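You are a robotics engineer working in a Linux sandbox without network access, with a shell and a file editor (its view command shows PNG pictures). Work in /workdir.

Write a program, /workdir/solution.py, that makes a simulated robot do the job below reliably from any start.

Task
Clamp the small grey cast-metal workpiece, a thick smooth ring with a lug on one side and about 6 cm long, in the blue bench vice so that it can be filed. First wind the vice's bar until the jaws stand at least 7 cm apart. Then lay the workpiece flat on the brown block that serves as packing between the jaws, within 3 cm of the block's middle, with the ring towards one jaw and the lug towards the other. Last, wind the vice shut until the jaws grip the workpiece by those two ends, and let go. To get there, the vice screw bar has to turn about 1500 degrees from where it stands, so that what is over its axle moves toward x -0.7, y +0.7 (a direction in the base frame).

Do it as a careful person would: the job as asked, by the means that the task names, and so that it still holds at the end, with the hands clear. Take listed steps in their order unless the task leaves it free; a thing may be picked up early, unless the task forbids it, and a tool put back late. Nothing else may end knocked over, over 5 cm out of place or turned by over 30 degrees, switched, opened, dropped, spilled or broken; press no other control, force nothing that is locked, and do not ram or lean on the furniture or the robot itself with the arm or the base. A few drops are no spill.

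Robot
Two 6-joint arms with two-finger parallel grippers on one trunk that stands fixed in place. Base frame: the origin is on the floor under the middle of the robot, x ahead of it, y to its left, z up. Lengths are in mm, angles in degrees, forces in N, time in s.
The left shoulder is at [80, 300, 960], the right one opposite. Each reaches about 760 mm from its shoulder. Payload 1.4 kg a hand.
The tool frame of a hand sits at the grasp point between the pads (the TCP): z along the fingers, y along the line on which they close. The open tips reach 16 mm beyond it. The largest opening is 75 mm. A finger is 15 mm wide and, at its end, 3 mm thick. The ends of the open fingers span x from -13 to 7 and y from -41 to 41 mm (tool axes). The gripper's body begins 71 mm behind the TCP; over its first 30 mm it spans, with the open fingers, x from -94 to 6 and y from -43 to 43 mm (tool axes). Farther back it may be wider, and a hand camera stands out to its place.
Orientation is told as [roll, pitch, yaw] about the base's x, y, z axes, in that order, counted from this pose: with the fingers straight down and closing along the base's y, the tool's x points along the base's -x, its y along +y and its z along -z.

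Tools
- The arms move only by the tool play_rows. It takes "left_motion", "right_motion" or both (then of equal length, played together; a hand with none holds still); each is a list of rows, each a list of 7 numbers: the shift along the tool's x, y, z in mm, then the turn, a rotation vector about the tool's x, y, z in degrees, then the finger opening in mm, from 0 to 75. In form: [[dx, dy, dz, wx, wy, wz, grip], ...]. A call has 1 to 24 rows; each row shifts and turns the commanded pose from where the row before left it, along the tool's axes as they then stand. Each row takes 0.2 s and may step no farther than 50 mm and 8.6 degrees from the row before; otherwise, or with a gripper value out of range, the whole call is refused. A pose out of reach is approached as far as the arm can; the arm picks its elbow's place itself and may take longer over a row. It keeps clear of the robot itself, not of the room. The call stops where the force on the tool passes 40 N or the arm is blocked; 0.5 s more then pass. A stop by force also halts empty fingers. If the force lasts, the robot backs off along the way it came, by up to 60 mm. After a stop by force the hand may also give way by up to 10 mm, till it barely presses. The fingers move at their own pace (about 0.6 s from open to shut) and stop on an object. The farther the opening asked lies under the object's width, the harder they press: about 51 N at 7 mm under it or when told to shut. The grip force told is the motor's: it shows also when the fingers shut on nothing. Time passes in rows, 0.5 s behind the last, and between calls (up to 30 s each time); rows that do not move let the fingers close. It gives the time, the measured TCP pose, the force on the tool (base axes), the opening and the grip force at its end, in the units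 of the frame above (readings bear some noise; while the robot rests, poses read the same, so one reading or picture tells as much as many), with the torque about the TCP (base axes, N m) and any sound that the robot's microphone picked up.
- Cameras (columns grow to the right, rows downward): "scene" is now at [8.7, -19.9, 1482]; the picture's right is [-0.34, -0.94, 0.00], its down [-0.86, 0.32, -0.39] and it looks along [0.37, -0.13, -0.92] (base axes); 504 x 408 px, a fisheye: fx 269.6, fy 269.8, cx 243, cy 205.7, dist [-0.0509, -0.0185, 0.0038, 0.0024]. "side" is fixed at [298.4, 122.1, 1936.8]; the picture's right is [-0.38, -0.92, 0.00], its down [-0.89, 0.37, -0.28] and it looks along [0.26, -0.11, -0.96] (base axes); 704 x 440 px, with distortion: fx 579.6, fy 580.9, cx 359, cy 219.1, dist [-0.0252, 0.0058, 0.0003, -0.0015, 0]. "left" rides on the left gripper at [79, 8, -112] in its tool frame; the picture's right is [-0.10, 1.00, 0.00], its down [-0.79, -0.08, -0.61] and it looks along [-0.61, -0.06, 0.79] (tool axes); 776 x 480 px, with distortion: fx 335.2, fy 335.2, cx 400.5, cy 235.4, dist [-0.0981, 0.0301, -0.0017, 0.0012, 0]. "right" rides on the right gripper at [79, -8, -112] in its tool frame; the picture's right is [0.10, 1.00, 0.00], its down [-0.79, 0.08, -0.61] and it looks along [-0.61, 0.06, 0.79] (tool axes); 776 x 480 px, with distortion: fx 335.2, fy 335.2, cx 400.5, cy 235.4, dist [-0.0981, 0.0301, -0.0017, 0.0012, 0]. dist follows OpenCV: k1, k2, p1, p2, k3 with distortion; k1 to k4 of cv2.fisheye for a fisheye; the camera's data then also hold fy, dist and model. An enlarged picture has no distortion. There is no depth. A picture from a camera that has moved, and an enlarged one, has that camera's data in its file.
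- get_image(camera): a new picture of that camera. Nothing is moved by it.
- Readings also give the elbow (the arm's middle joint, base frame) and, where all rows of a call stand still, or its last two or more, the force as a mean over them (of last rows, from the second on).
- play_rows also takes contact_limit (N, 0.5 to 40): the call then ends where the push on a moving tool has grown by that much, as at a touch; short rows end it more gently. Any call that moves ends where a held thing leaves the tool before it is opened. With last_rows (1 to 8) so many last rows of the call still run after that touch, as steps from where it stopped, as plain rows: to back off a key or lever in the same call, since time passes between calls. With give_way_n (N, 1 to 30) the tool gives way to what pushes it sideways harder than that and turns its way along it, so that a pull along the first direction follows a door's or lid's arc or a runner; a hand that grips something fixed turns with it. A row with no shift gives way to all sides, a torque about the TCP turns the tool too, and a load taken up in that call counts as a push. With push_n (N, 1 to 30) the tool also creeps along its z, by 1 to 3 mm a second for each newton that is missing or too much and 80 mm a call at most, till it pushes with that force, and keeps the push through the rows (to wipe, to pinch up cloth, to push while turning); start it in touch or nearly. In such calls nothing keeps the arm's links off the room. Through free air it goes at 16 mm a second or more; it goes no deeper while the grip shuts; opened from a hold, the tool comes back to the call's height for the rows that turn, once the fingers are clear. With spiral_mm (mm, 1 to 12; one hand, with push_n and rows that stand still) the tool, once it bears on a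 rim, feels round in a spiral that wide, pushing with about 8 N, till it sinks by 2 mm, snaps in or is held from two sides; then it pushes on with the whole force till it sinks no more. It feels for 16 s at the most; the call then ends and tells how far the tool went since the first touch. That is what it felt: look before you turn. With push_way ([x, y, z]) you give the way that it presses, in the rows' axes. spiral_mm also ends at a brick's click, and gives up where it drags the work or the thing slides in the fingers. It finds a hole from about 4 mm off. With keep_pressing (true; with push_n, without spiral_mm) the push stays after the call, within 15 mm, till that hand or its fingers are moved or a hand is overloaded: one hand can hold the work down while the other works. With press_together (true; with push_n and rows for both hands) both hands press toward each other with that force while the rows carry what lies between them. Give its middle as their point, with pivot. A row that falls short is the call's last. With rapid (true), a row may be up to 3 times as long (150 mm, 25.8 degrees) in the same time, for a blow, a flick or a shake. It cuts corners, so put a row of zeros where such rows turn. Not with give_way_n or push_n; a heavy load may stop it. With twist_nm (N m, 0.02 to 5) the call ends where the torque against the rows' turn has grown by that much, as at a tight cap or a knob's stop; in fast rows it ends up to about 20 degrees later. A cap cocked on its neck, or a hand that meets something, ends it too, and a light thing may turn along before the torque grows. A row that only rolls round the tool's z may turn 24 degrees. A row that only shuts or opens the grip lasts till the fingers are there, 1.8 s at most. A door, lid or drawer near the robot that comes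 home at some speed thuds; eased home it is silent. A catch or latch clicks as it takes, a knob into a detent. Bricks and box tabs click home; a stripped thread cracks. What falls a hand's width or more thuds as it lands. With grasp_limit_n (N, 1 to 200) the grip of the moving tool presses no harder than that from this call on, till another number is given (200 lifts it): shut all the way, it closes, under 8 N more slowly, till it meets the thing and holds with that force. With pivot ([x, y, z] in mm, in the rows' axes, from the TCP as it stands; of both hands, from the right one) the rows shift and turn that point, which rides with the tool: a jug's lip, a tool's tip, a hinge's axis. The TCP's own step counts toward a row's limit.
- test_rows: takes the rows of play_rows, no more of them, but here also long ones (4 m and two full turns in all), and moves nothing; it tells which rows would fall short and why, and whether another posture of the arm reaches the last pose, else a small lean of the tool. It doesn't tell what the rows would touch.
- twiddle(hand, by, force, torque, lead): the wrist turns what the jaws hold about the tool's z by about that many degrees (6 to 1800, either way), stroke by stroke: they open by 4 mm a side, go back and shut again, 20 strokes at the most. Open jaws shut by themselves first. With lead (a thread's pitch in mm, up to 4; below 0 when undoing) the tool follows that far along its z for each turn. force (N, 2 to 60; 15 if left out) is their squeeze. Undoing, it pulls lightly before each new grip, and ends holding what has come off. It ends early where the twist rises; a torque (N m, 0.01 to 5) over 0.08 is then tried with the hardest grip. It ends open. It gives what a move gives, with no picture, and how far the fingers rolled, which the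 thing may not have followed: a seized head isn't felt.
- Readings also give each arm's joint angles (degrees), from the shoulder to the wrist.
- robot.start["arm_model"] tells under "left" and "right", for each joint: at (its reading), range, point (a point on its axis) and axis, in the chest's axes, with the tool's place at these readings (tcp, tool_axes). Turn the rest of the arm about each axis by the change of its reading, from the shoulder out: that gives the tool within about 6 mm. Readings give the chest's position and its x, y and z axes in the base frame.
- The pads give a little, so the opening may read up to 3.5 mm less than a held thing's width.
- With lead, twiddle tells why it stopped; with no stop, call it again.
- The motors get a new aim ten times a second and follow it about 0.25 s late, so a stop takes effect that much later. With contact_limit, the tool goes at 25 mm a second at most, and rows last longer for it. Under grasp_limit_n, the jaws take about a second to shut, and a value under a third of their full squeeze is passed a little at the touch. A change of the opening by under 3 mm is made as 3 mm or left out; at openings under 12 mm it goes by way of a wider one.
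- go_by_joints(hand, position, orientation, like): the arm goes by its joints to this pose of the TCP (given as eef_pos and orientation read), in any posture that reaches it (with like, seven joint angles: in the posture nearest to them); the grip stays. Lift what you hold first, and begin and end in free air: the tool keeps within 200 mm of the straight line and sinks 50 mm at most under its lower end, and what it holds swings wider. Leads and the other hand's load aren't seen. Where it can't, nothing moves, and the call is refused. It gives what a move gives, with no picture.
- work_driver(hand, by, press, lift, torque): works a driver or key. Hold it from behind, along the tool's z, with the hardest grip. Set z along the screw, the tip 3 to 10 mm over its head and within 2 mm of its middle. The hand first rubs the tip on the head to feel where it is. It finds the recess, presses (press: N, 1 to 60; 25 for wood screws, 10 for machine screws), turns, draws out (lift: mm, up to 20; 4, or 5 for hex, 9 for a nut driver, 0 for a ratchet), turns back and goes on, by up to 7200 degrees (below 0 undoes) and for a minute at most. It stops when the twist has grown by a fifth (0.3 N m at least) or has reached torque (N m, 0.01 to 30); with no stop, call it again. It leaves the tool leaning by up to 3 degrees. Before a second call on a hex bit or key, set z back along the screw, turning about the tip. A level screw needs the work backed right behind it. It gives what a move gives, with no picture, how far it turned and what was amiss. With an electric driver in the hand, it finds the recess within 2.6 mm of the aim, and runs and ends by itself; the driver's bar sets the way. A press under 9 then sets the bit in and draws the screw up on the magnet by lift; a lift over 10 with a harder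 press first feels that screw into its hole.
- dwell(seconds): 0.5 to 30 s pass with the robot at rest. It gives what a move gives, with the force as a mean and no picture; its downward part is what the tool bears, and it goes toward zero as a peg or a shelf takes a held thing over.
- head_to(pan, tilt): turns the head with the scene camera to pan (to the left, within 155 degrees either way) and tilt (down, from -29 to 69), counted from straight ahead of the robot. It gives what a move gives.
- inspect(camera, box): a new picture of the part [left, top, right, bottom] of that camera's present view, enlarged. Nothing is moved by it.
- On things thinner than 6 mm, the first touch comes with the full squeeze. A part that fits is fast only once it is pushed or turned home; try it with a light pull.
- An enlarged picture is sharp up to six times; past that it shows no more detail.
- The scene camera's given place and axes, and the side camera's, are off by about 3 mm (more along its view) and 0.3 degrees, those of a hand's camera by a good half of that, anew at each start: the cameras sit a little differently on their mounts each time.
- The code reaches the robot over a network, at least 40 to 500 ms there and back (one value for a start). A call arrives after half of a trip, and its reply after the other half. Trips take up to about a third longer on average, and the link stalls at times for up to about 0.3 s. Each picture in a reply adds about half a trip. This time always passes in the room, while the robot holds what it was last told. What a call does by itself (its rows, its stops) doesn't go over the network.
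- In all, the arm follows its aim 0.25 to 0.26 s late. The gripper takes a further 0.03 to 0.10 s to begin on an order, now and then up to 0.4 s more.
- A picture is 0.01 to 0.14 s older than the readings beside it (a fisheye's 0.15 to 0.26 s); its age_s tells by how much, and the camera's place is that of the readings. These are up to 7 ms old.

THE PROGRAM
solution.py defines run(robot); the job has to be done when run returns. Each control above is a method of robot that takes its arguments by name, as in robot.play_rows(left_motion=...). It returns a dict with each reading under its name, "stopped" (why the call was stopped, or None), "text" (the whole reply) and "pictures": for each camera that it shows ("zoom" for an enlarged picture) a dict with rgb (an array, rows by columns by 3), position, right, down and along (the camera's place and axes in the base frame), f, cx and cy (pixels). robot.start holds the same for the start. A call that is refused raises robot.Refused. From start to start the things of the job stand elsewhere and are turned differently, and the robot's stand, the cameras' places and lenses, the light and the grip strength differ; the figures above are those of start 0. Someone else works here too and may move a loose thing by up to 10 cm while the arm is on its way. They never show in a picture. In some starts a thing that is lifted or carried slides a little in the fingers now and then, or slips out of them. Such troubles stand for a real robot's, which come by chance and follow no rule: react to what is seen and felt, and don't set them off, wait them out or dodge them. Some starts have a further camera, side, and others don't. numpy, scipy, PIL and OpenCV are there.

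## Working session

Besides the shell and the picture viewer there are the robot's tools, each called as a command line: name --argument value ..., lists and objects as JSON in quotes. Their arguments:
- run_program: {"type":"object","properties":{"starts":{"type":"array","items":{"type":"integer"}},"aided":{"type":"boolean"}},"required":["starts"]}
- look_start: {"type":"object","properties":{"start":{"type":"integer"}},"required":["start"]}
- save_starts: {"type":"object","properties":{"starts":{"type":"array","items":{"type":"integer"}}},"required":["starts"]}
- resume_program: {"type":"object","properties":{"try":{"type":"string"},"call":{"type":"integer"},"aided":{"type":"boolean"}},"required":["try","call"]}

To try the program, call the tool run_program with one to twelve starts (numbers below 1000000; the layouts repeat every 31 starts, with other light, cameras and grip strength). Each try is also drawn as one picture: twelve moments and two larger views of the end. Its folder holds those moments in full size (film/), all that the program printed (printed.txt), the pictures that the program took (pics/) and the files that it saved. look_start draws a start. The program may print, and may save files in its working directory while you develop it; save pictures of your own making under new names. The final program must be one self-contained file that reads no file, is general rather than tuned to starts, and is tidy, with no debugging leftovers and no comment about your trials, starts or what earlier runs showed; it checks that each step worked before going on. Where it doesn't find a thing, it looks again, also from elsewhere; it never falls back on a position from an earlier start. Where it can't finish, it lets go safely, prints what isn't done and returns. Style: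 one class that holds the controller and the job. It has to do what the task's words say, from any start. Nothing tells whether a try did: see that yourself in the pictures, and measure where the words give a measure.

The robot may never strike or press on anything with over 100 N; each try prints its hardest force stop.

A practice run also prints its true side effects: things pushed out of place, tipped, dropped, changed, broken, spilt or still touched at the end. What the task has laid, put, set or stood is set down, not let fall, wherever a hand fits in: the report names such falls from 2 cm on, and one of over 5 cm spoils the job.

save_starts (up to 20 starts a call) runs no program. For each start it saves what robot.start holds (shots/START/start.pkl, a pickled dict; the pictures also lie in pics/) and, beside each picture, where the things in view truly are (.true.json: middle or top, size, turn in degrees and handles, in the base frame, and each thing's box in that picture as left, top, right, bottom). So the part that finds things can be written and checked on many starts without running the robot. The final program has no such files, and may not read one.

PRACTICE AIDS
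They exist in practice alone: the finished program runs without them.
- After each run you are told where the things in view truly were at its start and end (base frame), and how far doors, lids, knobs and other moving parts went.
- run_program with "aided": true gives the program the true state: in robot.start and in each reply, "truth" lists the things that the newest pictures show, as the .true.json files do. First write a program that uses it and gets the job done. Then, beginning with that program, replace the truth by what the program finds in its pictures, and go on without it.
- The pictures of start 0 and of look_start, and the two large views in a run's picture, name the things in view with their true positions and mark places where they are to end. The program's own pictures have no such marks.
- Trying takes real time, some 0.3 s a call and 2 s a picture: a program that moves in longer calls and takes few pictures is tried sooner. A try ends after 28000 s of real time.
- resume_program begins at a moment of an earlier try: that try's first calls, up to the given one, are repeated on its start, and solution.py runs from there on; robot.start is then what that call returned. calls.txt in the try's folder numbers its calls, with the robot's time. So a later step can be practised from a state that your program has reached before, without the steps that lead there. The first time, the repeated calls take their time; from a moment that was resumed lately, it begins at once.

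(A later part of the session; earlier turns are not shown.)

```bash
cd /workdir && cat dev/job.py
```

```text
# --------------------------------------------------------------------------------------- job

class ViceJob:
    """The controller and the job."""

    def __init__(self, robot):
        self.robot = robot
        self.reading = robot.start
        chest = np.array(robot.start["chest position"])
        self.mount = {hand: chest + (60.0, -300.0 * MIRROR[hand], 0.0) for hand in HANDS}
        self.aim = {hand: self.read_joints(hand) for hand in HANDS}
        self.wish = dict(self.aim)
        self.adrift = set(HANDS)  # the arms whose commanded pose is known only roughly
        self.lag = {hand: np.zeros(6) for hand in HANDS}
        self.held = {hand: None for hand in HANDS}
        self.opening = {hand: OPEN for hand in HANDS}
        self.home = {hand: PARKED.copy() for hand in HANDS}
        # What the readings miss: an offset for each joint and a shift of the arm's mount.
        self.error = {hand: np.zeros(9) for hand in HANDS}
        self.doubt = {hand: variances(0.6, 0.9, 1.8, 3.5, 2, 3, 5, 5, 4.5) for hand in HANDS}
        self.sighted_at = {hand: PARKED for hand in HANDS}
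        self.scene = None
        self.vice = np.eye(4)
        self.scene_to_vice = np.eye(4)
        self.gap = 0.0
        self.bar = 0.0
        self.crank, self.finger, self.depth = None, 0.0, 0.0
        self.piece, self.taken_from, self.tried = None, None, []
        self.laid, self.clamped, self.mendings = False, False, 0
        self.clutter, self.stages = None, []

    # ---------------------------------------------------------------------------- the arms

    def read_joints(self, hand):
        angles = np.array(self.reading[hand + "_joint angles"])[[0, 1, 3, 4, 5, 6]] - (0, 0, 0, 0, 90, 0)
        return angles * (MIRROR[hand], 1, 1, 1, MIRROR[hand], MIRROR[hand])

    def joints(self, hand):
        return self.read_joints(hand) + self.error[hand][:6]

    def target(self, hand):
        """The true joints at which the arm was last told to be."""
        return self.wish[hand] + self.error[hand][:6]

    def mount_pose(self, hand):
        return inverse(self.vice) @ shift(self.mount[hand] + self.error[hand][6:])

    def tool(self, hand, joints=None):
        return self.mount_pose(hand) @ forward(self.joints(hand) if joints is None else joints)

    def solve(self, hand, poses):
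        return backward(inverse(self.mount_pose(hand)) @ poses)

    def softness(self, hand, joints):
        """The degrees that each joint gives for each newton of push along each of the vice's axes."""
        nudged = self.tool(hand, joints[..., None, :] + np.degrees(1e-4) * np.eye(6))[..., :3, 3]
        levers = (nudged - self.tool(hand, joints)[..., None, :3, 3]) / 1e-4 / 1000.0
        return np.degrees(levers / STIFFNESS[:, None])

    def push(self, hand):
        """The force that the tool exerts, as the joints' giving tells it."""
        giving = self.aim[hand] - self.read_joints(hand)
        return np.linalg.lstsq(self.softness(hand, self.joints(hand)), giving, rcond=None)[0]

    def room_in_joints(self, hand, joints):
        return np.minimum(joint_room(joints), joint_room(joints - self.error[hand][:6]) + 2.0)

    def move(self, hand, path, speed=40.0, opening=None, rest=0):
        """Go through these true joint postures at no more than speed mm a row."""
        if opening is not None:
            self.opening[hand] = float(opening)
        wishes = np.atleast_2d(path) - self.error[hand][:6]
        aims = np.clip(backward(displaced(forward(wishes), self.lag[hand])), JOINT_LOW, JOINT_HIGH)
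        aims = self.paced(np.vstack([self.aim[hand], aims]), speed)
        self.wish[hand] = wishes[-1]
        aims = np.vstack([aims] + [aims[-1]] * rest)
        poses = forward(aims)
        steps = six_of(inverse(poses[:-1]) @ poses[1:])
        for first in range(0, len(steps), 24):
            rows = [[*step.tolist(), self.opening[hand]] for step in steps[first:first + 24]]
            self.reading = self.robot.play_rows(**{hand + "_motion": rows})
            self.aim[hand] = aims[first + len(rows)]
            short = re.search(r"row (\d+): ([^;]*); short by", self.reading["text"])
            if self.reading["stopped"] or short:
                self.aim[hand] = self.wish[hand] = self.read_joints(hand)
                self.lag[hand] = np.zeros(6)
                self.adrift.add(hand)
                raise RuntimeError(self.reading["stopped"] or short[2])

    @staticmethod
    def paced(postures, speed):
        """The same path in even steps, each of which fits into one row."""
        fine = np.vstack([postures[:1]] + [np.linspace(start, end, int(np.abs(end - start).max()) + 2)[1:]
                                           for start, end in zip(postures, postures[1:])])
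        poses = forward(fine)
        steps = six_of(inverse(poses[:-1]) @ poses[1:])
        effort = np.max([np.linalg.norm(steps[:, :3], axis=1) / speed, np.linalg.norm(steps[:, 3:], axis=1) / 8.0,
                         np.abs(np.diff(fine, axis=0)).max(1) / 8.0], axis=0)
        spent = np.concatenate([[0.0], np.cumsum(effort + 1e-9)])
        marks = np.linspace(0.0, spent[-1], int(spent[-1]) + 2)
        return np.stack([np.interp(marks, spent, joint) for joint in fine.T], axis=1)

    def slide(self, hand, pose, speed=15.0):
        """Take the tool straight to this pose in the vice frame."""
        self.move(hand, self.solve(hand, straight(self.tool(hand, self.target(hand)), pose)), speed)

    def approach(self, hand, pose, parts=(0.45, 0.75), tolerance=2.0, tries=4):
        """Slide to this pose in stages, leading the soft arm by as much as it last trailed; gives the miss in mm."""
        start, goal = self.tool(hand), self.tool(hand, self.solve(hand, pose))
        for number, part in enumerate([*parts] + [1.0] * tries):
            self.lag[hand] = difference(forward(self.aim[hand]), forward(self.read_joints(hand)))
            self.wish[hand] = self.read_joints(hand)
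            self.slide(hand, displaced(start, part * difference(pose, start)), 9.0)
            miss = np.linalg.norm(difference(goal, self.tool(hand)) * (1, 1, 1, 2, 2, 2))
            if number >= len(parts) and miss < tolerance or number > len(parts) and miss > BLOCKED:
                break
        return miss

    def raised(self, hand, poses, height):
        """These poses swung up by the shoulder alone, which is never out of reach."""
        joints = self.solve(hand, poses)
        angle = np.degrees(height / np.linalg.norm(forward(joints)[..., :3, 3], axis=-1))
        return self.tool(hand, joints - np.multiply.outer(angle, np.eye(6)[1]))

    def set_opening(self, hand, opening):
        self.move(hand, self.target(hand), opening=opening, rest=1)

    def surroundings(self, hand):
        """What a travelling hand keeps away from, in groups, with room for low things on the bench."""
        swept = cylinder(BAR_HALF + 3, -6, 6, count=12)[:, ::-1] + hub_at(self.gap)
        blocks = [solid(points, "wood", "room") for points in (swept, BENCH[0]["points"] + 25.0 * UP)]
        return [vice_pieces(self.gap), self.robot_parts(hand)] + [[block] for block in blocks + BEYOND_BENCH]

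    def trunk(self):
        height = self.mount["left"][2]
        blocks = [corners((-120, 166), (-380, 380), (0, height - 100)),
                  corners((-120, 10), (-60, 60), (0, height + 600))]
        return placed([solid(points, "steel", "robot") for points in blocks], inverse(self.vice))

    def robot_parts(self, hand):
        """The trunk, and a box round the other arm."""
        middles, radii = self.body_balls(OTHER[hand], self.joints(OTHER[hand]), self.opening[OTHER[hand]])
        along_arm = self.mount_pose(OTHER[hand]) @ frame(turn_about(2, self.joints(OTHER[hand])[0]))
        middles, radii = apply(inverse(along_arm), middles), radii[:, None] + 15.0
        box = corners(*zip((middles - radii).min(0), (middles + radii).max(0)))
        return self.trunk() + [solid(apply(along_arm, box), "steel", "robot")]

    def body_balls(self, hand, joints, opening):
        """Middles in the vice frame and radii of balls that make up the hand and the forearm."""
        balls = hand_balls(hand, opening)
        if self.held[hand] is not None:
            load = np.c_[apply(self.held[hand], WORKPIECE_BALLS[:, :3]), WORKPIECE_BALLS[:, 3]]
            balls = np.vstack([hand_balls(hand, 2 * RING_RADIUS), load])
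        elbow, wrist, _ = arm_points(joints)
        arm = np.stack([elbow + part * (wrist - elbow) for part in (0.0, 0.25, 0.5, 0.75, 1.0)], axis=-2)
        middles = np.concatenate([apply(forward(joints), balls[:, :3]), arm], axis=-2)
        return apply(self.mount_pose(hand), middles), np.concatenate([balls[:, 3], np.full(5, 42.0)])

    def clearances(self, hand, joints, opening, groups):
        """How far the hand and forearm keep from each group of pieces, and from the loose things."""
        middles, radii = self.body_balls(hand, joints, opening)
        distances = [distance_to(pieces, middles) for pieces in groups] + [self.from_clutter(middles)]
        return (np.array(distances) - radii).min(-1)

    def clearance(self, hand, joints, opening, pieces):
        return self.clearances(hand, joints, opening, [pieces]).min(0)

    def from_clutter(self, points):
        """The distance of each point from the loose things on the bench."""
        if self.clutter is None:
            return np.full(points.shape[:-1], 1e3)
        corner, step, distances = self.clutter
        cells = np.clip(((points[..., :2] - corner) / step).round().astype(int), 0, len(distances) - 1)
        aside, above = distances[cells[..., 1], cells[..., 0]], points[..., 2] - CLUTTER_HEIGHT
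        return np.where(aside > 0, np.hypot(aside, np.maximum(above, 0.0)), above)

    def stops_near(self, hand, end):
        """Raised, drawn back and folded postures over which the arm may come to or leave this one."""
        pose = self.tool(hand, end)
        poses = [shift(up * UP) @ pose @ shift((0.0, 0.0, -back)) for up in (0, 50, 110) for back in (0, 40, 90)]
        stops = [stop for stop in self.solve(hand, np.array(poses[1:])) if abs(stop[0] - end[0]) < 25.0]
        stops += [end - (0, up, 0, 0, 0, 0) for up in (8, 20, 35)] + [np.append(end[0], PARKED[1:])]
        return [stop for stop in stops if joint_room(stop) > 0]

    def route(self, hand, goal):
        """The shortest clear way through the joints to this posture."""
        groups, opening = self.surroundings(hand), self.opening[hand]
        ends = np.array([self.target(hand), goal])
        stops = [*ends, *self.stops_near(hand, ends[0]), *self.stops_near(hand, ends[1])]
        room_at_ends = self.clearances(hand, ends, opening, groups)

        def crowding(start, end):
            leg = np.linspace(start, end, 6 + int(np.abs(end - start).max() / 2.5))
            from_ends = np.linalg.norm(forward(leg)[:, None, :3, 3] - forward(ends)[:, :3, 3], axis=2)
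            needed = np.minimum((room_at_ends[:, None] - 3.0 + 0.2 * from_ends).min(-1), TRAVEL_ROOM)
            return max((needed - self.clearances(hand, leg, opening, groups)).max(), 0.0)

        queue, done = [(0.0, True, [0])], set()
        while True:
            cost, checked, way = heapq.heappop(queue)
            if way[-1] in done:
                continue
            if not checked:
                penalty = 100.0 * crowding(stops[way[-2]], stops[way[-1]])
                heapq.heappush(queue, (cost + penalty, True, way))
            elif way[-1] == 1:
                if cost > 2000.0:
                    raise RuntimeError(f"the {hand} arm has no clear way")
                return np.array([stops[stop] for stop in way[1:]])
            else:
                done.add(way[-1])
                for stop in set(range(len(stops))) - done:
                    length = np.abs(stops[stop] - stops[way[-1]]).max() + 3.0
                    heapq.heappush(queue, (cost + length, False, way + [stop]))

    def go_to(self, hand, goal, speed=45.0):
        way = self.route(hand, goal)
        self.lag[hand] = np.zeros(6)
        self.move(hand, way, speed)

    def travel(self, hand, goal, speed=45.0):
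        """Go to this posture by a clear way, once the other arm has swung aside."""
        postures = goal - np.outer((0.0, 15.0, 30.0), np.eye(6)[1])
        self.swing_clear(OTHER[hand], self.body_balls(hand, postures, AJAR)[0].reshape(-1, 3), 130.0)
        self.go_to(hand, goal, speed)

    def park(self, hand):
        self.go_to(hand, self.home[hand])
        if hand in self.adrift:
            self.anchor(hand)

    def anchor(self, hand):
        """Rows are only steps, so command the present aim outright to make it exact again."""
        pose = shift(self.mount[hand]) @ forward(self.aim[hand])
        angles = Rotation.from_matrix(pose[:3, :3] @ turn_about(1, 180.0)).as_euler("xyz", degrees=True)
        self.reading = self.robot.go_by_joints(hand=hand, position=pose[:3, 3].tolist(), orientation=angles.tolist(),
                                               like=list(self.reading[hand + "_joint angles"]))
        self.adrift.discard(hand)

    def fold_arms(self):
        """Shut the fingers, draw back, then go up and out of the scene camera's way."""
        for hand in HANDS:
            start, self.home[hand][0] = self.tool(hand), self.joints(hand)[0]
            outward = (start[:3, 3] - self.mount[hand]) * (1.0, 1.0, 0.0)
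            back = -unit(outward) * np.clip(np.linalg.norm(outward) - 230.0, 0.0, 70.0)
            poses = np.array([shift(back + 10.0 * UP) @ start, shift(back + 110.0 * UP) @ start])
            self.set_opening(hand, 0.0)
            self.move(hand, np.vstack([self.solve(hand, poses), self.home[hand]]))
            self.anchor(hand)

    # ------------------------------------------------------------------------------- looking

    def turn_head(self, pan, tilt):
        self.reading = self.robot.head_to(pan=float(pan), tilt=float(np.clip(tilt, 0.0, 68.0)))
        self.scene = view_of(self.robot.get_image(camera="scene")["pictures"]["scene"])

    def enlarge(self, pixel, half):
        """An enlarged view about this pixel of the scene camera, with the arms marked as hiding what is behind them."""
        size = np.array(self.scene["hidden"].shape[::-1])
        pixel = np.clip(pixel, half, size - half - 1)
        box = [int(value) for value in (*(pixel - half), *(pixel + half))]
        view = view_of(self.robot.inspect(camera="scene", box=box)["pictures"]["zoom"])
        back = inverse(camera_pose(view)) @ self.vice
        for hand in HANDS:
            middles, radii = self.body_balls(hand, self.joints(hand), self.opening[hand])
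            hulls = [apply(self.tool(hand), hull) for hull in hand_hulls(self.opening[hand])]
            hulls += [middle + radius * np.vstack([circle(1.0, 8), np.eye(3), -np.eye(3)])
                      for middle, radius in zip(middles, radii) if radius > 0]
            hide(view, [apply(back, hull) for hull in hulls], 0.008)
< truncated lines 272-603 >
...block"]
        room = np.minimum(distance_to(walls, points), self.from_clutter(points)).min(1)
        brink = 0.0 if place[2] else 0.2 * (70.0 + distance_to(BENCH, place - 70.0 * UP))
        return np.where(room > 4.5, brink + 10.0 * np.exp(-np.maximum(room, 0) / 4.0), np.inf)

    def plan_move(self):
        """The first pick and put of the cheapest series that leaves the workpiece along the screw on the block.

        Also gives that series' cost, and the cost onward from each free place on the bench at the present yaw.
        """
        offset = (LUG_END + EAR_END) / 2
        goals = [(np.array([-self.gap / 2 - sense * offset, y, BLOCK_TOP]), (1 - sense) * len(AZIMUTHS) // 4)
                 for y in (0.0, 14.0, -14.0) for sense in (1, -1)]
        places = [place for place, _ in goals] + self.stages
        picks = [self.station_table(place) for place in places]
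        puts = [self.station_table(place, lifts=LIFTS) for place, _ in goals] + picks[len(goals):]
        yaw = heading(self.piece[:3, 0])
        here = self.station_table(self.piece[:3, 3], yaw)
        # Axes: place, hand, the workpiece's yaw, the hand's azimuth from that yaw, tilt.
        steps = np.arange(len(AZIMUTHS))
        kept = steps - np.round(turned_by_pinch(AZIMUTHS) / AZIMUTHS[1]).astype(int)
        taking, leaving = (np.array([table[0] for table in tables])[:, :, (steps[:, None] + skews) % len(steps)]
                           for tables, skews in ((picks, steps), (puts, kept)))
        skew = np.abs(wrap(AZIMUTHS, 180.0))[:, None]
        pinching = 10.0 + np.where(skew < 51.0, np.maximum(skew - 25.0, 0.0) ** 2 / 90.0, np.inf)
        tipping = np.abs(TILTS[:, None] - TILTS)
        tipping = np.where(tipping < 14.0, 0.25 * tipping, np.inf)
        lying = np.array([self.lying_costs(place) for place in places])
        onward = np.full(lying.shape, np.inf)
        for number, (place, goal) in enumerate(goals):
            onward[number, goal] = 0.1 * abs(place[1]) + 1.5 * (goal > 0)
        for _ in range(5):
            putting = leaving + (lying + onward)[:, None, :, None, None]
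            carrying = pinching + (putting.min((0, 2))[..., None, :] + tipping).min(-1)
            onward = np.minimum(onward, (taking + carrying[:, None]).min((1, 3, 4)))
        totals = here[0] + carrying
        side, turned, lean = first = np.unravel_index(totals.argmin(), totals.shape)
        choices = putting[:, side, :, turned] + tipping[lean]
        number, laid, put_lean = np.unravel_index(choices.argmin(), choices.shape)
        second = (side, (laid + kept[turned]) % len(steps), put_lean)
        pick = Station(HANDS[side], self.piece[:3, 3], yaw + AZIMUTHS[turned], TILTS[lean], here[1][first])
        put = Station(HANDS[side], places[number], AZIMUTHS[second[1]], TILTS[put_lean], puts[number][1][second])
        alike = np.minimum(lying + onward, HOPELESS)[len(goals):, np.abs(wrap(AZIMUTHS - yaw)) < 20.0]
        return pick, put, AZIMUTHS[laid], totals.min(), alike.mean(1)

    def hooks(self, hand):
        """This hand's best poses with the fingertips in the ring's hole, with cost, azimuth and the edge's slope."""
        place = self.piece[:3, 3]
        outward = heading(place - self.mount_pose(hand)[:3, 3])
        aside, tilts, rolls, shorts = corners(range(-40, 41, 4), range(30, 73, 2), range(-75, 76, 15), HOOK_SHORTS).T
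        poses, rises = hook_pose(place, outward + aside, tilts, rolls, shorts)
        costs = 0.3 * self.pose_costs(hand, poses, 0.0) - 4.0 * np.sqrt(np.clip(rises, 0.0, 45.0))
        costs += 0.1 * self.pose_costs(hand, before_drag(poses), 0.0) + np.abs(aside) / 20.0 + 1.5 * shorts
        sides = [np.where(side, costs, np.inf) for side in (rolls > 0, rolls <= 0)]
        return [(poses[k], costs[k], outward + aside[k], rises[k])
                for side in sides for k in np.argsort(side)[:20] if np.isfinite(side[k])]

    def free_way(self, hand, pose, stage):
        """Shifts that draw the hooked ring straight towards this place, as far as it and the hand pass freely."""
        way = np.linspace(0.0, 1.0, 12)[:, None] * (stage - self.piece[:3, 3]) * (1, 1, 0)
        balls = apply(self.piece, WORKPIECE_BALLS[:, :3]) + way[:, None]
        room = np.minimum(distance_to(vice_pieces(self.gap), balls), self.from_clutter(balls)) - WORKPIECE_BALLS[:, 3]
        passing = self.clearance(hand, self.solve(hand, shift(way) @ pose), 0.0, [])
        free = (room > np.minimum(room[0], 5.0) - 1.0).all(1) & (passing > min(passing[0], 11.0) - 1.0)
        return way[np.cumprod(free & np.isfinite(self.pose_costs(hand, shift(way) @ pose, 0.0))) > 0]

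    def plan_drag(self, stage_costs):
        """Hand, hooking pose and way for drawing the ring to a place from which it is easily pinched."""
        place = self.piece[:3, 3]
        stages = [(stage, onward) for stage, onward in zip(self.stages, stage_costs) if onward < HOPELESS]
        for hand in sorted(HANDS, key=lambda hand: np.linalg.norm(place - self.mount_pose(hand)[:3, 3])):
            drags = []
            for (pose, cost, azimuth, rise), (stage, onward) in itertools.product(self.hooks(hand), stages):
                way = self.free_way(hand, pose, stage)
                askew = wrap(heading(place - stage) - azimuth) / (20.0 + rise)
                if np.linalg.norm(way[-1]) > 20.0:
                    left_over = np.linalg.norm(stage - place - way[-1])
                    drags.append((cost + onward + 0.5 * left_over + 5.0 * askew**2, pose, way))
            if drags:
                return hand, *min(drags, key=lambda drag: drag[0])[1:]
        raise RuntimeError("the workpiece or its place on the block is out of reach")

    def plan_nudge(self):
        """Hand, pose and way for pushing the lug into line with the screw, where the ring can't be pinched."""
        yaw = heading(self.piece[:3, 0])
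        by = np.clip(wrap(yaw, 180.0), -35.0, 35.0)
        across = direction(yaw - by / 2 - 90.0 * np.sign(by))
        start = apply(self.piece, [(LUG_END - BOSS_RADIUS, 0.0, 0.0)])[0] - (BOSS_RADIUS + 14.0) * across
        way = np.linspace(0.0, 8.0 + abs(by) / NUDGE_RATE, 8)[:, None] * across
        azimuths, tilts, lifts = corners(wrap(yaw, 180.0) - by / 2 + np.arange(-20, 21, 10), TILTS, NUDGE_LIFTS).T
        poses = pinch_pose(start, azimuths, tilts, lifts)
        passed = np.array([poses, shift(way[-1]) @ poses, shift(CARRY * UP) @ poses, before_drag(poses)])
        costs = np.array([self.pose_costs(hand, passed, 0.0).max(0) for hand in HANDS])
        costs += lifts + tilts / 10.0 + np.abs(azimuths - azimuths.mean()) / 5.0
        if np.isinf(costs.min()):
            raise RuntimeError("the workpiece lies out of reach on the block")
        side, choice = np.unravel_index(costs.argmin(), costs.shape)
        return HANDS[side], poses[choice], way

    # ------------------------------------------------------------------------ moving the workpiece

    def drag(self, hand, pose, way, force):
        """Set the shut fingertips down in or beside the workpiece, lean on them with this force and draw them along."""
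        self.set_opening(hand, 0.0)
        self.travel(hand, self.solve(hand, before_drag(pose)))
        place = self.piece[:3, 3]
        for look in range(4):
            seen = self.sight_workpiece(hand, 0.4 if look else 0.6)[:3, 3]
            pose, place = shift(seen - place) @ pose, seen
            over = self.raised(hand, pose, 24.0)
            if look == 3 or np.linalg.norm(difference(over, self.tool(hand))[:2]) < 3.0:
                break
            self.approach(hand, over, () if look else (0.45, 0.75), 3.0, 2)
        joints = self.solve(hand, shift(way) @ pose)
        press = self.softness(hand, joints) @ UP * -force
        self.move(hand, joints[0], 5.0)
        self.lag[hand][2] -= np.clip(difference(self.tool(hand), pose)[2], 0.0, 15.0)
        self.move(hand, joints[0] + press[0], 5.0, rest=2)
        self.move(hand, joints + press, 7.0)
        self.move(hand, joints[-1], 9.0)
        self.lag[hand] = np.zeros(6)
        self.slide(hand, self.raised(hand, self.tool(hand), CARRY), 9.0)
        self.piece = shift(way[-1]) @ self.piece

    def pick_up(self, station):
        hand, pose = station.hand, pinch_pose(*lookout(station)[1:])
        self.opening[hand] = AJAR
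        self.travel(hand, self.solve(hand, shift(drawn_back(pose)) @ pose))
        seen = self.sight_workpiece(hand)
        if np.linalg.norm(seen[:3, 3] - self.piece[:3, 3]) > 12.0:
            raise RuntimeError("the workpiece has been moved")
        pose = pinch_pose(seen[:3, 3], *station[2:])
        if self.approach(hand, pose) > BLOCKED:
            raise RuntimeError("the fingers did not get round the ring")
        seen = seen @ frame(turn_about(2, turned_by_pinch(station.azimuth - heading(seen[:3, 0]))))
        held = inverse(self.tool(hand)) @ seen
        self.set_opening(hand, 0.0)
        width = self.reading[hand + "_finger_gap"]
        if 28.0 < width < 42.0:
            self.held[hand] = shift((0.0, -held[1, 3], 0.0)) @ held
            self.taken_from = (station, heading(seen[:3, 0]))
        elif width > 2.0:
            self.set_opening(hand, width + 10.0)  # any wider would sweep the workpiece away
        self.lag[hand] = np.zeros(6)
        self.slide(hand, self.raised(hand, pose, CARRY), 9.0)
        if self.held[hand] is None:
            raise RuntimeError("the fingers did not shut on the ring")

    def setting_pose(self, station, yaw):
        """The tool's pose that sets the workpiece, as it sits in the fingers, on the station's place at this yaw."""
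        pose, held = pinch_pose(*station[1:]), self.held[station.hand]
        pose = frame(turn_about(2, yaw - heading((pose @ held)[:3, 0]))) @ pose
        ring = apply(pose @ held, [UP * RING_HEIGHT / 2])[0]
        lowest = min(apply(pose @ held, WORKPIECE_POINTS)[:, 2].min() - 0.6,
                     apply(pose, [TIP_CORNER])[0, 2] - station.lift + 1.0)
        return shift(station.place - (*ring[:2], lowest)) @ pose

    def put_down(self, station, yaw):
        hand, pose = station.hand, self.setting_pose(station, yaw)
        self.travel(hand, self.solve(hand, self.raised(hand, self.setting_pose(lookout(station), yaw), CARRY)), 25.0)
        self.sight_vice(hand)
        if self.reading[hand + "_finger_gap"] < 20.0:
            raise RuntimeError("the workpiece has slipped out of the fingers")
        self.approach(hand, self.raised(hand, pose, 0.85 * CARRY), (), 3.0, 3)
        if self.approach(hand, pose, (0.35, 0.65), tries=1) > 16.0 and station is not self.taken_from[0]:
            self.slide(hand, self.raised(hand, pose, CARRY))
            raise RuntimeError("the workpiece did not go down onto its place")
        laid = self.tool(hand) @ self.held[hand]
        self.held[hand] = None
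        self.set_opening(hand, AJAR)
        self.piece = flat_pose(*apply(laid, [UP * RING_HEIGHT / 2])[0, :2], station.place[2], heading(laid[:3, 0]))
        self.slide(hand, shift(drawn_back(pose)) @ pose, 9.0)

    def on_block(self):
        return self.piece[2, 3] > BLOCK_TOP / 2

    def is_laid(self):
        """Whether the workpiece lies near the block's middle, and so straight that the jaws won't twist it out.

        The fixed jaw straightens the flat end as it meets it, but not the round lug. Each mending eases the test.
        """
        middle = apply(self.piece, [((LUG_END + EAR_END) / 2, 0.0, 0.0)])[0]
        off = middle - (BLOCK_FROM_JAW - self.gap, 0.0, BLOCK_TOP)
        allowed = (4.5 if self.piece[0, 0] > 0 else 7.0) + 1.2 * self.mendings
        askew = abs(wrap(heading(self.piece[:3, 0]), 180.0))
        return np.linalg.norm(off) < 27.0 and abs(off[2]) < 6.0 and askew < allowed

    def move_workpiece(self):
        """Bring the workpiece one move nearer to lying on the block."""
        self.find_workpiece()
        self.laid = self.is_laid()
        if not self.laid:
            self.mendings = self.mendings + 1 if self.on_block() else 0
            self.survey_bench()
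            pick, put, yaw, cost, stage_costs = self.plan_move()
            if np.isfinite(cost):
                self.tried += [pick, put]
                self.pick_up(pick)
                self.put_down(put, yaw)
            elif self.on_block():
                self.drag(*self.plan_nudge(), 0.0)
            else:
                self.drag(*self.plan_drag(stage_costs), HOOK_PRESS)

    # ----------------------------------------------------------------------------- the whole job

    def withdraw(self):
        """Set down what a hand still holds, and bring both arms back to rest."""
        for hand in HANDS:
            if self.held[hand] is not None and self.reading[hand + "_finger_gap"] > 20.0:
                self.put_down(*self.taken_from)
            self.held[hand] = None
            if np.abs(self.target(hand) - self.home[hand]).max() > 10.0:
                if self.clearance(hand, self.joints(hand), self.opening[hand], self.fixtures()) < 12.0:
                    self.slide(hand, shift(drawn_back(self.tool(hand))) @ self.tool(hand), 9.0)
                self.park(hand)

    def next_step(self):
        """What has to be done next, as words and as a method."""
        if self.crank is None:
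            return "finding the vice", self.get_ready
        if self.laid:
            return "winding the vice shut", self.shut_vice
        if self.gap < WIDE - 2.0:
            return "winding the vice open", self.open_vice
        return "laying the workpiece on the block", self.move_workpiece

    def get_ready(self):
        self.find_vice()
        hand, rotation = self.plan_crank()
        postures = self.solve(hand, self.crank_poses(rotation, AZIMUTHS, WIDE, CRANK_STANDOFF))
        self.swing_clear(OTHER[hand], self.body_balls(hand, postures, 0.0)[0].reshape(-1, 3), 150.0)
        self.crank = hand, rotation

    def attempt(self, words, step):
        try:
            step()
        except Exception as trouble:  # whatever it was, the hands must still let go and draw back
            print(f"Trouble while {words}: {trouble}")
            return False
        return True

    def run(self):
        self.attempt("folding the arms", self.fold_arms)
        failures = 0
        for _ in range(MOST_STEPS):
            failures = 0 if self.attempt(*self.next_step()) else failures + 1
            at_rest = any(self.attempt("drawing the hands back", self.withdraw) for _ in range(4))
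            if self.clamped or not at_rest or failures == MOST_FAILURES:
                break
            if self.crank and failures:
                self.attempt("looking at the vice", self.measure_vice)
        if not self.clamped:
            print(f"Not done: {self.next_step()[0]}, and what comes after it.")
        else:
            print("The workpiece is clamped in the vice." if at_rest else "Not done: taking the hands away.")


def run(robot):
    ViceJob(robot).run()
```

```bash
cd /workdir && sed -n 268,440p dev/job.py
```

```text
            hulls = [apply(self.tool(hand), hull) for hull in hand_hulls(self.opening[hand])]
            hulls += [middle + radius * np.vstack([circle(1.0, 8), np.eye(3), -np.eye(3)])
                      for middle, radius in zip(middles, radii) if radius > 0]
            hide(view, [apply(back, hull) for hull in hulls], 0.008)
        return view

    def look_at(self, point, half):
        """An enlarged view of what lies within half mm of this point, and the camera's pose in the vice frame."""
        local = apply(inverse(self.scene_to_vice @ camera_pose(self.scene)), [point])[0]
        pixels = np.clip(self.scene["f"] * half / np.linalg.norm(local), len(self.scene["hidden"][0]) / 12, 150)
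        view = self.enlarge(project(self.scene, local), pixels)
        return view, self.scene_to_vice @ camera_pose(view)

    def adopt_vice(self, view, camera, gap):
        self.scene_to_vice, self.gap = camera @ inverse(camera_pose(view)), gap
        seen = inverse(self.scene_to_vice)
        self.vice = flat_pose(*apply(seen, [(0, 0, 70)])[0] - (0, 0, 70), heading(seen[:3, 0]))

    def find_vice(self):
        for pan, tilt in ((8, 45), (35, 40), (-25, 40), (8, 25), (70, 45), (-60, 45)):
            self.turn_head(pan, tilt)
            for pixel in vice_candidates(self.scene):
                view = self.enlarge(pixel, 0.22 * self.scene["f"])
                camera, gap, found = search_vice(view)
                if found > 0.62:
                    self.adopt_vice(view, camera, gap)
                    sight = apply(self.vice, [(60.0, 110.0, 40.0)])[0] - self.scene["position"]
                    self.turn_head(heading(sight), np.degrees(np.arcsin(-unit(sight)[2])))
                    self.clear_the_view()
                    view, camera = self.look_at((0.0, 0.0, 65.0), 150.0)
                    fits = [fit_vice(view, camera, gap + wider, None, True) for wider in (-5.0, 0.0, 5.0)]
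                    camera, gap, found = max(fits, key=lambda fit: fit[2])
                    if found > 0.62:
                        self.adopt_vice(view, camera, gap)
                        self.bar = find_bar(view, camera, gap)[0]
                        return
        raise RuntimeError("the vice was not found")

    def swing_clear(self, hand, points, margin):
        """Swing this parked arm outward till it keeps the margin from the hull of these points."""
        homes = self.home[hand] + np.outer(np.arange(0, 81, 10), (-MIRROR[hand], 0, 0, 0, 0, 0))
        homes = homes[np.abs(homes[:, 0]) <= max(80, abs(homes[0, 0]))]
        free = np.minimum(self.clearance(hand, homes, AJAR, [solid(points, "wood", "room")]), margin)
        if free.argmax() > 0:
            self.home[hand] = homes[free.argmax()]
            self.park(hand)

    def clear_the_view(self):
        """Have the parked arms hide neither the vice nor the bench beside it."""
        eye = apply(inverse(self.vice), [self.scene["position"]])
        cone = np.vstack([eye, corners((0, 350), (-100, 400), (0,)), corners((-170,), (-90, 90), (-30, 130))])
        for hand in HANDS:
            self.swing_clear(hand, cone, 10.0)

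    def measure_vice(self):
        """Look at the jaws' opening and the bar's angle again."""
        view, camera = self.look_at((-15.0, 0.0, 65.0), 150.0)
        fits = [fit_vice(view, camera, gap, None, False) for gap in np.arange(35.0, 84.0, 3.0)]
        camera, gap, found = max(fits, key=lambda fit: fit[2])
        if found < 0.5:
            raise RuntimeError("the vice's opening could not be measured")
        self.gap, self.bar = gap, find_bar(view, camera, gap)[0]

    def hand_view(self, hand):
        """A picture of the hand's camera with the fingers marked, and the camera's pose in the tool frame."""
        view = view_of(self.robot.get_image(camera=hand)["pictures"][hand])
        rotation = Rotation.from_euler("xyz", self.reading[hand + "_orientation"], degrees=True).as_matrix()
        on_tool = inverse(frame(rotation @ turn_about(1, 180.0), self.reading[hand + "_eef_pos"])) @ camera_pose(view)
        hide(view, [apply(inverse(on_tool), hull) for hull in hand_hulls(self.reading[hand + "_finger_gap"])], 0.03)
        return view, on_tool

    def camera_model(self, hand, on_tool):
        """The hand camera's pose in the vice frame, and how it moves with each of the arm's errors."""
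        def pose(error):
            mount = inverse(self.vice) @ shift(self.mount[hand] + error[6:])
            return mount @ forward(self.read_joints(hand) + error[:6]) @ on_tool
        camera = pose(self.error[hand])
        slope = [six_of(inverse(camera) @ pose(self.error[hand] + 0.01 * axis)) / 0.01 for axis in np.eye(9)]
        return camera, np.array(slope).T

    def correct_errors(self, hand, slope, miss, information, looseness):
        """Kalman step on the arm's errors, given a measured miss, the information on it and the landmark's doubt."""
        information = np.linalg.solve(np.eye(6) + information @ looseness, information)
        self.doubt[hand] = np.linalg.inv(np.linalg.inv(self.doubt[hand]) + slope.T @ information @ slope)
        self.error[hand] = self.error[hand] + self.doubt[hand] @ slope.T @ information @ miss

    def sight_vice(self, hand):
        """Take a picture with the hand's camera and learn from the vice in it where the hand truly is."""
        view, on_tool = self.hand_view(hand)
        moved = min(np.linalg.norm(self.read_joints(hand) - self.sighted_at[hand]) / 60.0, 1.0)
        self.doubt[hand] = self.doubt[hand] + moved * variances(0.15, 0.3, 0.5, 1.2, 0.8, 0.6, 1.5, 1.5, 1.5)
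        self.sighted_at[hand] = self.read_joints(hand)
        camera, slope = self.camera_model(hand, on_tool)
        masked = dict(view, hidden=view["hidden"].copy())
        if self.held[hand] is not None:
            hide(masked, [apply(inverse(on_tool) @ self.held[hand], WORKPIECE_POINTS)], 0.03)
        seen, information, found = fit_hand_camera(masked, camera, slope @ self.doubt[hand] @ slope.T, self.fixtures())
        if found > 0.55:
            self.correct_errors(hand, slope, six_of(inverse(camera) @ seen), information,
                                variances(0.5, 0.5, 0.5, 0.1, 0.1, 0.1))
        return view, on_tool

    def fixtures(self):
        return vice_pieces(self.gap, self.bar) + BENCH

    def sight_workpiece(self, hand, least=0.6):
        """Where the workpiece lies as this hand sees it; it serves as a landmark for the arm's errors, too.

        On the block the jaw hides it from the hand, and the vice is landmark enough.
        """
        view, on_tool = self.sight_vice(hand)
        if self.on_block():
            return self.piece
        camera, slope = self.camera_model(hand, on_tool)
        slope = -lever_matrix(inverse(self.piece) @ camera) @ slope
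        looseness = variances(2.5, 2.5, 1.0, 0.3, 0.3, 1.5)
        spread = slope @ self.doubt[hand] @ slope.T + looseness
        reach = min(3.0 * np.sqrt(spread[:3, :3].trace() / 3) + 4.0, 36.0)
        seen = track_workpiece(view, camera, self.piece, reach, spread, self.fixtures())
        if seen.ring < least:
            raise RuntimeError("the workpiece is not where it was seen")
        self.correct_errors(hand, slope, six_of(inverse(self.piece) @ seen.pose), seen.information, looseness)
        pose = self.tool(hand) @ on_tool @ inverse(camera) @ seen.pose
        middle = apply(pose, [UP * RING_HEIGHT / 2])[0]
        return flat_pose(*middle - UP * RING_HEIGHT / 2, heading(pose[:3, 0]))

    def peek(self, place):
        """A hand camera's view of this place with the camera's pose in the vice frame; None if no hand gets there."""
        azimuths, tilts = np.meshgrid(AZIMUTHS, TILTS)
        poses = pinch_pose(place, azimuths, tilts, 0.0)
        poses = shift(2.0 * drawn_back(poses)) @ poses
        costs = np.array([self.pose_costs(hand, poses, 0.0) + tilts / 5.0 for hand in HANDS])
        if np.isinf(costs.min()):
            return None
        side, *cell = np.unravel_index(costs.argmin(), costs.shape)
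        hand = HANDS[side]
        self.travel(hand, self.solve(hand, poses[tuple(cell)]))
        view, on_tool = self.sight_vice(hand)
        camera = self.tool(hand) @ on_tool
        self.park(hand)
        return view, camera

    def find_workpiece(self):
        """Look for the workpiece where it last was, then all over the bench and on the block, then with the hands."""
        places = [np.array([x, y, 0.0]) for x in (90.0, 280.0) for y in (-130.0, 180.0, 370.0, 560.0)]
        places.append(np.array([-self.gap / 2, 0.0, BLOCK_TOP]))
        last = np.array([60.0, 120.0, 0.0]) if self.piece is None else self.piece[:3, 3]
        places.sort(key=lambda place: np.linalg.norm(place - last))
        for close, place in itertools.product((False, True), places):
            look = self.peek(place) if close else self.look_at(place + 10.0 * UP, 125.0)
            seen = self.spot_workpiece(*look, place) if look else None
            if seen and seen.ring > 0.65 and seen.lug > 0.33:
                self.piece = seen.pose
                return
        raise RuntimeError("the workpiece was not found")

    def spot_workpiece(self, view, camera, place):
        candidates = ring_candidates(view, camera, place, 55.0 if place[2] else 150.0, place[2], 3)
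        return best_of([search_workpiece(view, camera, ring, self.fixtures()) for ring in candidates], shift(place))

    def survey_bench(self):
        """Map the other loose things, which differ from the wood in tint, and choose free places for the workpiece."""
        middle, half, step = np.array([130.0, 200.0]), 380.0, 2.0
        view, camera = self.look_at((*middle, 0.0), 300.0)
        back = inverse(camera)
        hide(view, [apply(back, piece["points"]) for piece in vice_pieces(self.gap, self.bar)], 0.008)
        open_to_view = top_view(view, camera, middle, half, step, 8.0)[2]
        hide(view, [apply(back @ self.piece, WORKPIECE_POINTS)], 0.005)
        layers, points, visible = top_view(view, camera, middle, half, step, 8.0)
        on_bench = distance_to(BENCH, points - 40.0 * UP) < -6.0
        tint = cv2.GaussianBlur(layers[..., 0], (0, 0), 1.0)
        tint -= np.median(tint[visible & on_bench])
        taken = ((tint > 0.028) | (tint < -0.055)) & visible & on_bench
```

```bash
cd /workdir && sed -n 440,606p dev/job.py
```

```text
        taken = ((tint > 0.028) | (tint < -0.055)) & visible & on_bench
        taken = cv2.morphologyEx(taken.astype(np.uint8), cv2.MORPH_OPEN, np.ones((3, 3), np.uint8))
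        self.clutter = (middle - half, step, step * cv2.distanceTransform(1 - taken, cv2.DIST_L2, 5))
        free = (open_to_view & on_bench & (taken == 0)).astype(np.uint8)
        room = step * cv2.distanceTransform(free, cv2.DIST_L2, 5)
        room = np.minimum(room, distance_to(vice_pieces(self.gap), points))
        reach = np.min([np.linalg.norm(points - self.mount_pose(hand)[:3, 3], axis=-1) for hand in HANDS], axis=0)
        badness = np.maximum(reach, 560.0) + 0.3 * np.linalg.norm(points, axis=-1) + np.maximum(62.0 - room, 0.0)
        badness[room < 28.0] = np.inf
        self.stages = []
        while len(self.stages) < 16 and np.isfinite(badness.min()):
            self.stages.append(points.reshape(-1, 3)[badness.argmin()] * (1.0, 1.0, 0.0))
            badness[np.linalg.norm(points - self.stages[-1], axis=-1) < 24.0] = np.inf

    # ------------------------------------------------------------------------------- winding

    def crank_poses(self, rotation, angles, gaps, back=0.0):
        """Tool poses with the shut fingertips through the bar's plane, at these angles about the screw."""
        angles, gaps = np.broadcast_arrays(np.atleast_1d(angles), gaps)
        spot = hub_at(0.0) + np.outer(gaps + back - self.depth, (-1.0, 0.0, 0.0)) + CRANK_RADIUS * spoke(angles)
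        return frame(rotation, spot - rotation @ CRANK_POINT)

    def plan_crank(self):
        """The hand, and its fixed turn in the vice frame, that goes round the screw with the most room."""
        angles, gaps = corners(np.arange(0, 360, 30), (48.0, 80.0)).T
        trunk, best = self.trunk(), (0.0, None, None)
        for hand, *turns in itertools.product(HANDS, range(-30, 31, 10), range(60, 101, 10), range(-90, 91, 15)):
            rotation = hand_turn(*turns)
            poses = self.crank_poses(rotation, angles, gaps)
            joints = self.solve(hand, np.vstack([poses, self.crank_poses(rotation, angles, gaps, CRANK_STANDOFF)]))
            score = min(joint_room(joints).min() / 12.0, joint_room(joints - (0, 0, 15, 0, 0, 0)).min() / 5.0,
                        (90.0 - np.abs(joints[:, 4]).max()) / 25.0, 1.2)
            if score > best[0]:
                middles, radii = self.body_balls(hand, joints[:len(poses)], 0.0)
                shank = np.linalg.norm(middles[0] - apply(poses[0], [CRANK_POINT]), axis=1) > 42.0
                before_bar = hub_at(0.0)[0] - gaps[:, None] - middles[..., 0] - radii
                from_jaw = distance_to(MOVING_HALF, middles + np.outer(gaps, (1, 0, 0))[:, None]) - radii
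                room = min(from_jaw.min(), (distance_to(BENCH, middles) - radii).min(), before_bar[:, shank].min(),
                           self.clearance(hand, joints, 0.0, trunk).min())
                score = min(score, room / 10.0) + (rotation[0] @ FINGER_AXIS - 1.0)
                if score > best[0]:
                    best = (score, hand, rotation)
        if best[1] is None:
            raise RuntimeError("neither hand can go round the vice's screw")
        return best[1:]

    def reach_for_bar(self):
        """Put the shut fingertips through the bar's plane, midway between its two arms."""
        hand, rotation = self.crank
        in_view = np.degrees(np.arctan2(*rotation[1:, 0]))
        self.finger = in_view + wrap(self.bar + 90.0 - in_view, 180.0)
        self.bar = self.finger + 90.0
        self.set_opening(hand, 0.0)
        for angle in sorted((in_view - 50.0, in_view + 50.0), key=lambda angle: -abs(angle - self.finger)):
            self.travel(hand, self.solve(hand, self.crank_poses(rotation, angle, self.gap, CRANK_STANDOFF)[0]))
            self.sight_vice(hand)
        stand = self.crank_poses(rotation, self.finger, self.gap, CRANK_STANDOFF)[0]
        self.approach(hand, stand, (), 3.0)
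        self.slide(hand, self.crank_poses(rotation, self.finger, self.gap)[0])

    def bar_and_gap(self, finger):
        """Where the bar and the jaw stand once the fingertips have come round to this angle."""
        bar = np.clip(self.bar, finger + CRANK_LEAD, finger + 180.0 - CRANK_LEAD)
        return bar, self.gap + (bar - self.bar) / DEGREES_PER_MM

    def push_bar(self, by, twist):
        """Take the fingertips round the screw, leaning on the bar with this twist (N m); gives the twist felt."""
        hand, rotation = self.crank
        angles = self.finger + np.linspace(0.0, by, int(abs(by) / 5) + 2)[1:]
        joints = self.solve(hand, self.crank_poses(rotation, angles, self.bar_and_gap(angles)[1]))
        force = 1000.0 / CRANK_RADIUS * (twist * spoke(angles + 90.0) + 0.6 * abs(twist) * (spoke(angles) + (1, 0, 0)))
        self.lag[hand] = np.zeros(6)
        self.move(hand, joints + np.einsum("njk,nk->nj", self.softness(hand, joints), force), 22.0)
        spot = apply(self.tool(hand), [CRANK_POINT])[0] - hub_at(self.gap)
        self.finger = angles[-1] + wrap(np.degrees(np.arctan2(spot[1], spot[2])) - angles[-1])
        self.bar, self.gap = self.bar_and_gap(self.finger)
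        return np.cross(self.push(hand), spot)[0] / 1000.0

    def wind(self, by):
        """Turn the bar by this much or till it won't go on, and measure the vice again; tells if it was blocked."""
        hand, rotation = self.crank
        self.reach_for_bar()
        sense, goal, twist, blocked = np.sign(by), self.bar + by, 0.0, False
        for stroke in range(int(abs(by) / 25) + 10):
            gently = stroke in (1, 2) or (sense < 0 and self.gap < GRIPPED + 4.0)
            step = min(32.0 if gently else 100.0, sense * (goal - self.bar)) if stroke else 90.0 - CRANK_LEAD
            if blocked or step < 6.0:
                break
            before = self.finger
            felt = sense * self.push_bar(sense * step, sense * twist)
            short = step - sense * (self.finger - before)
            hard = twist == MOST_TWIST or np.linalg.norm(self.reading[hand + "_ft_force"]) > 25.0
            blocked = short > 55.0 or (hard and short > 0.7 * step)
            if short < 20.0 and self.depth > -6.0 and self.push(hand)[0] > RUBBING + 600.0 * twist / CRANK_RADIUS:
                self.depth -= 1.5
            twist = np.clip(twist + 0.5 * (felt - twist), 0.0, MOST_TWIST)
        self.push_bar(0.0, 0.0)
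        self.push_bar(0.5 * (self.bar - 90.0 - self.finger), 0.0)
        self.slide(hand, self.crank_poses(rotation, self.finger, self.gap, CRANK_STANDOFF)[0])
        self.park(hand)
        expected = self.gap
        self.measure_vice()
        if blocked and abs(self.gap - GRIPPED) > 3.0:
            self.depth = max(self.depth - 3.0, -9.0)
        elif sense * (expected - self.gap) > 2.5:
            self.depth = min(self.depth + 3.0, 9.0)
        return blocked

    def open_vice(self):
        """Wind the jaws well apart and leave the bar level, out of the hands' way."""
        by = (WIDE - self.gap) * DEGREES_PER_MM
        self.wind(by - wrap(self.bar + by - 90.0, 180.0))

    def shut_vice(self):
        """Wind the jaws onto the workpiece; it is clamped once a fresh push no longer turns the bar.

        One that could not be laid quite straight gets no second push, which would twist it out.
        """
        gap, bar = self.gap, self.bar
        blocked = self.wind((GRIPPED - 6.0 - gap) * DEGREES_PER_MM)
        still = abs(self.gap - gap) < 1.0 and abs(wrap(self.bar - bar, 180.0)) < 15.0
        self.clamped = blocked and (still or self.mendings > 2) and abs(self.gap - GRIPPED) < 3.0
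        self.laid, self.mendings = self.gap > GRIPPED - 3.0, 0

    # ------------------------------------------------------------- planning the workpiece's moves

    def pose_costs(self, hand, poses, opening):
        """For each tool pose, how tight it is for the joints, the reach and the room; infinite if it won't do."""
        joints = self.solve(hand, poses)
        costs, possible = np.full(joints.shape[:-1], np.inf), self.room_in_joints(hand, joints) > 0.1
        joints = joints[possible]
        slack = (UPPER_ARM + FOREARM) * (1.0 - np.cos(np.radians(joints[:, 2] - ELBOW_STRAIGHT) / 2))
        room = joint_room(joints + (0, 0, 1, 0, 0, 0) * np.maximum(90.0 - joints[:, 2:3], 0.0))
        clear = self.clearance(hand, joints, opening, self.fixtures() + BEYOND_BENCH + self.robot_parts(hand))
        tightness = 8.0 * np.exp(-slack / 7.0) + 8.0 * np.exp(-room / 5.0) + 20.0 * np.exp(-np.maximum(clear, 0) / 3.0)
        costs[possible] = np.where(clear > 2.5, tightness, np.inf)
        return costs

    def station_table(self, place, offset=0.0, lifts=LIFTS[:-1]):
        """For each hand, azimuth and tilt: the cost of pinching the ring at this place, and the fingertips' lift.

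        A grip costs the more the oftener it has been used there, so that no vain move is made over and over.
        """
        azimuths, tilts = np.meshgrid(AZIMUTHS + offset, TILTS, indexing="ij")
        costs = np.full((len(lifts), len(HANDS), *tilts.shape), np.inf)
        parts = np.array([0.2, 0.5, 1.0])[:, None]
        for (level, lift), (side, hand) in itertools.product(enumerate(lifts), enumerate(HANDS)):
            poses = pinch_pose(place, azimuths, tilts, lift)
            used = sum(np.abs(wrap(azimuths - old.azimuth)) < 15.0 for old in self.tried
                       if old.hand == hand and np.linalg.norm(old.place - place) < 35.0)
            cost = self.pose_costs(hand, poses, AJAR) + LIFT_COSTS[level] + np.abs(tilts - 30.0) / 25.0 + 3.0 * used**2
            cells = np.isfinite(cost)
            poses = poses[cells]
            way_in = shift(parts[..., None] * drawn_back(poses)) @ poses
            way_in = np.concatenate([way_in, self.raised(hand, way_in[-1], parts * CARRY)])
            cost[cells] += 0.4 * self.pose_costs(hand, way_in, AJAR).max(0)
            cost[cells] += 0.4 * self.pose_costs(hand, self.raised(hand, poses, parts * CARRY), 36.0).max(0)
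            costs[level, side] = cost
        return costs.min(0), np.array(lifts)[costs.argmin(0)]

    def lying_costs(self, place):
        """For each yaw, how tightly the workpiece would lie at this place."""
        points = apply(frame(turn_about(2, AZIMUTHS), place + 7.0 * UP), WORKPIECE_POINTS)
        walls = [piece for piece in vice_pieces(self.gap) if piece["part"] != "block"]
        room = np.minimum(distance_to(walls, points), self.from_clutter(points)).min(1)
        brink = 0.0 if place[2] else 0.2 * (70.0 + distance_to(BENCH, place - 70.0 * UP))
        return np.where(room > 4.5, brink + 10.0 * np.exp(-np.maximum(room, 0) / 4.0), np.inf)
```

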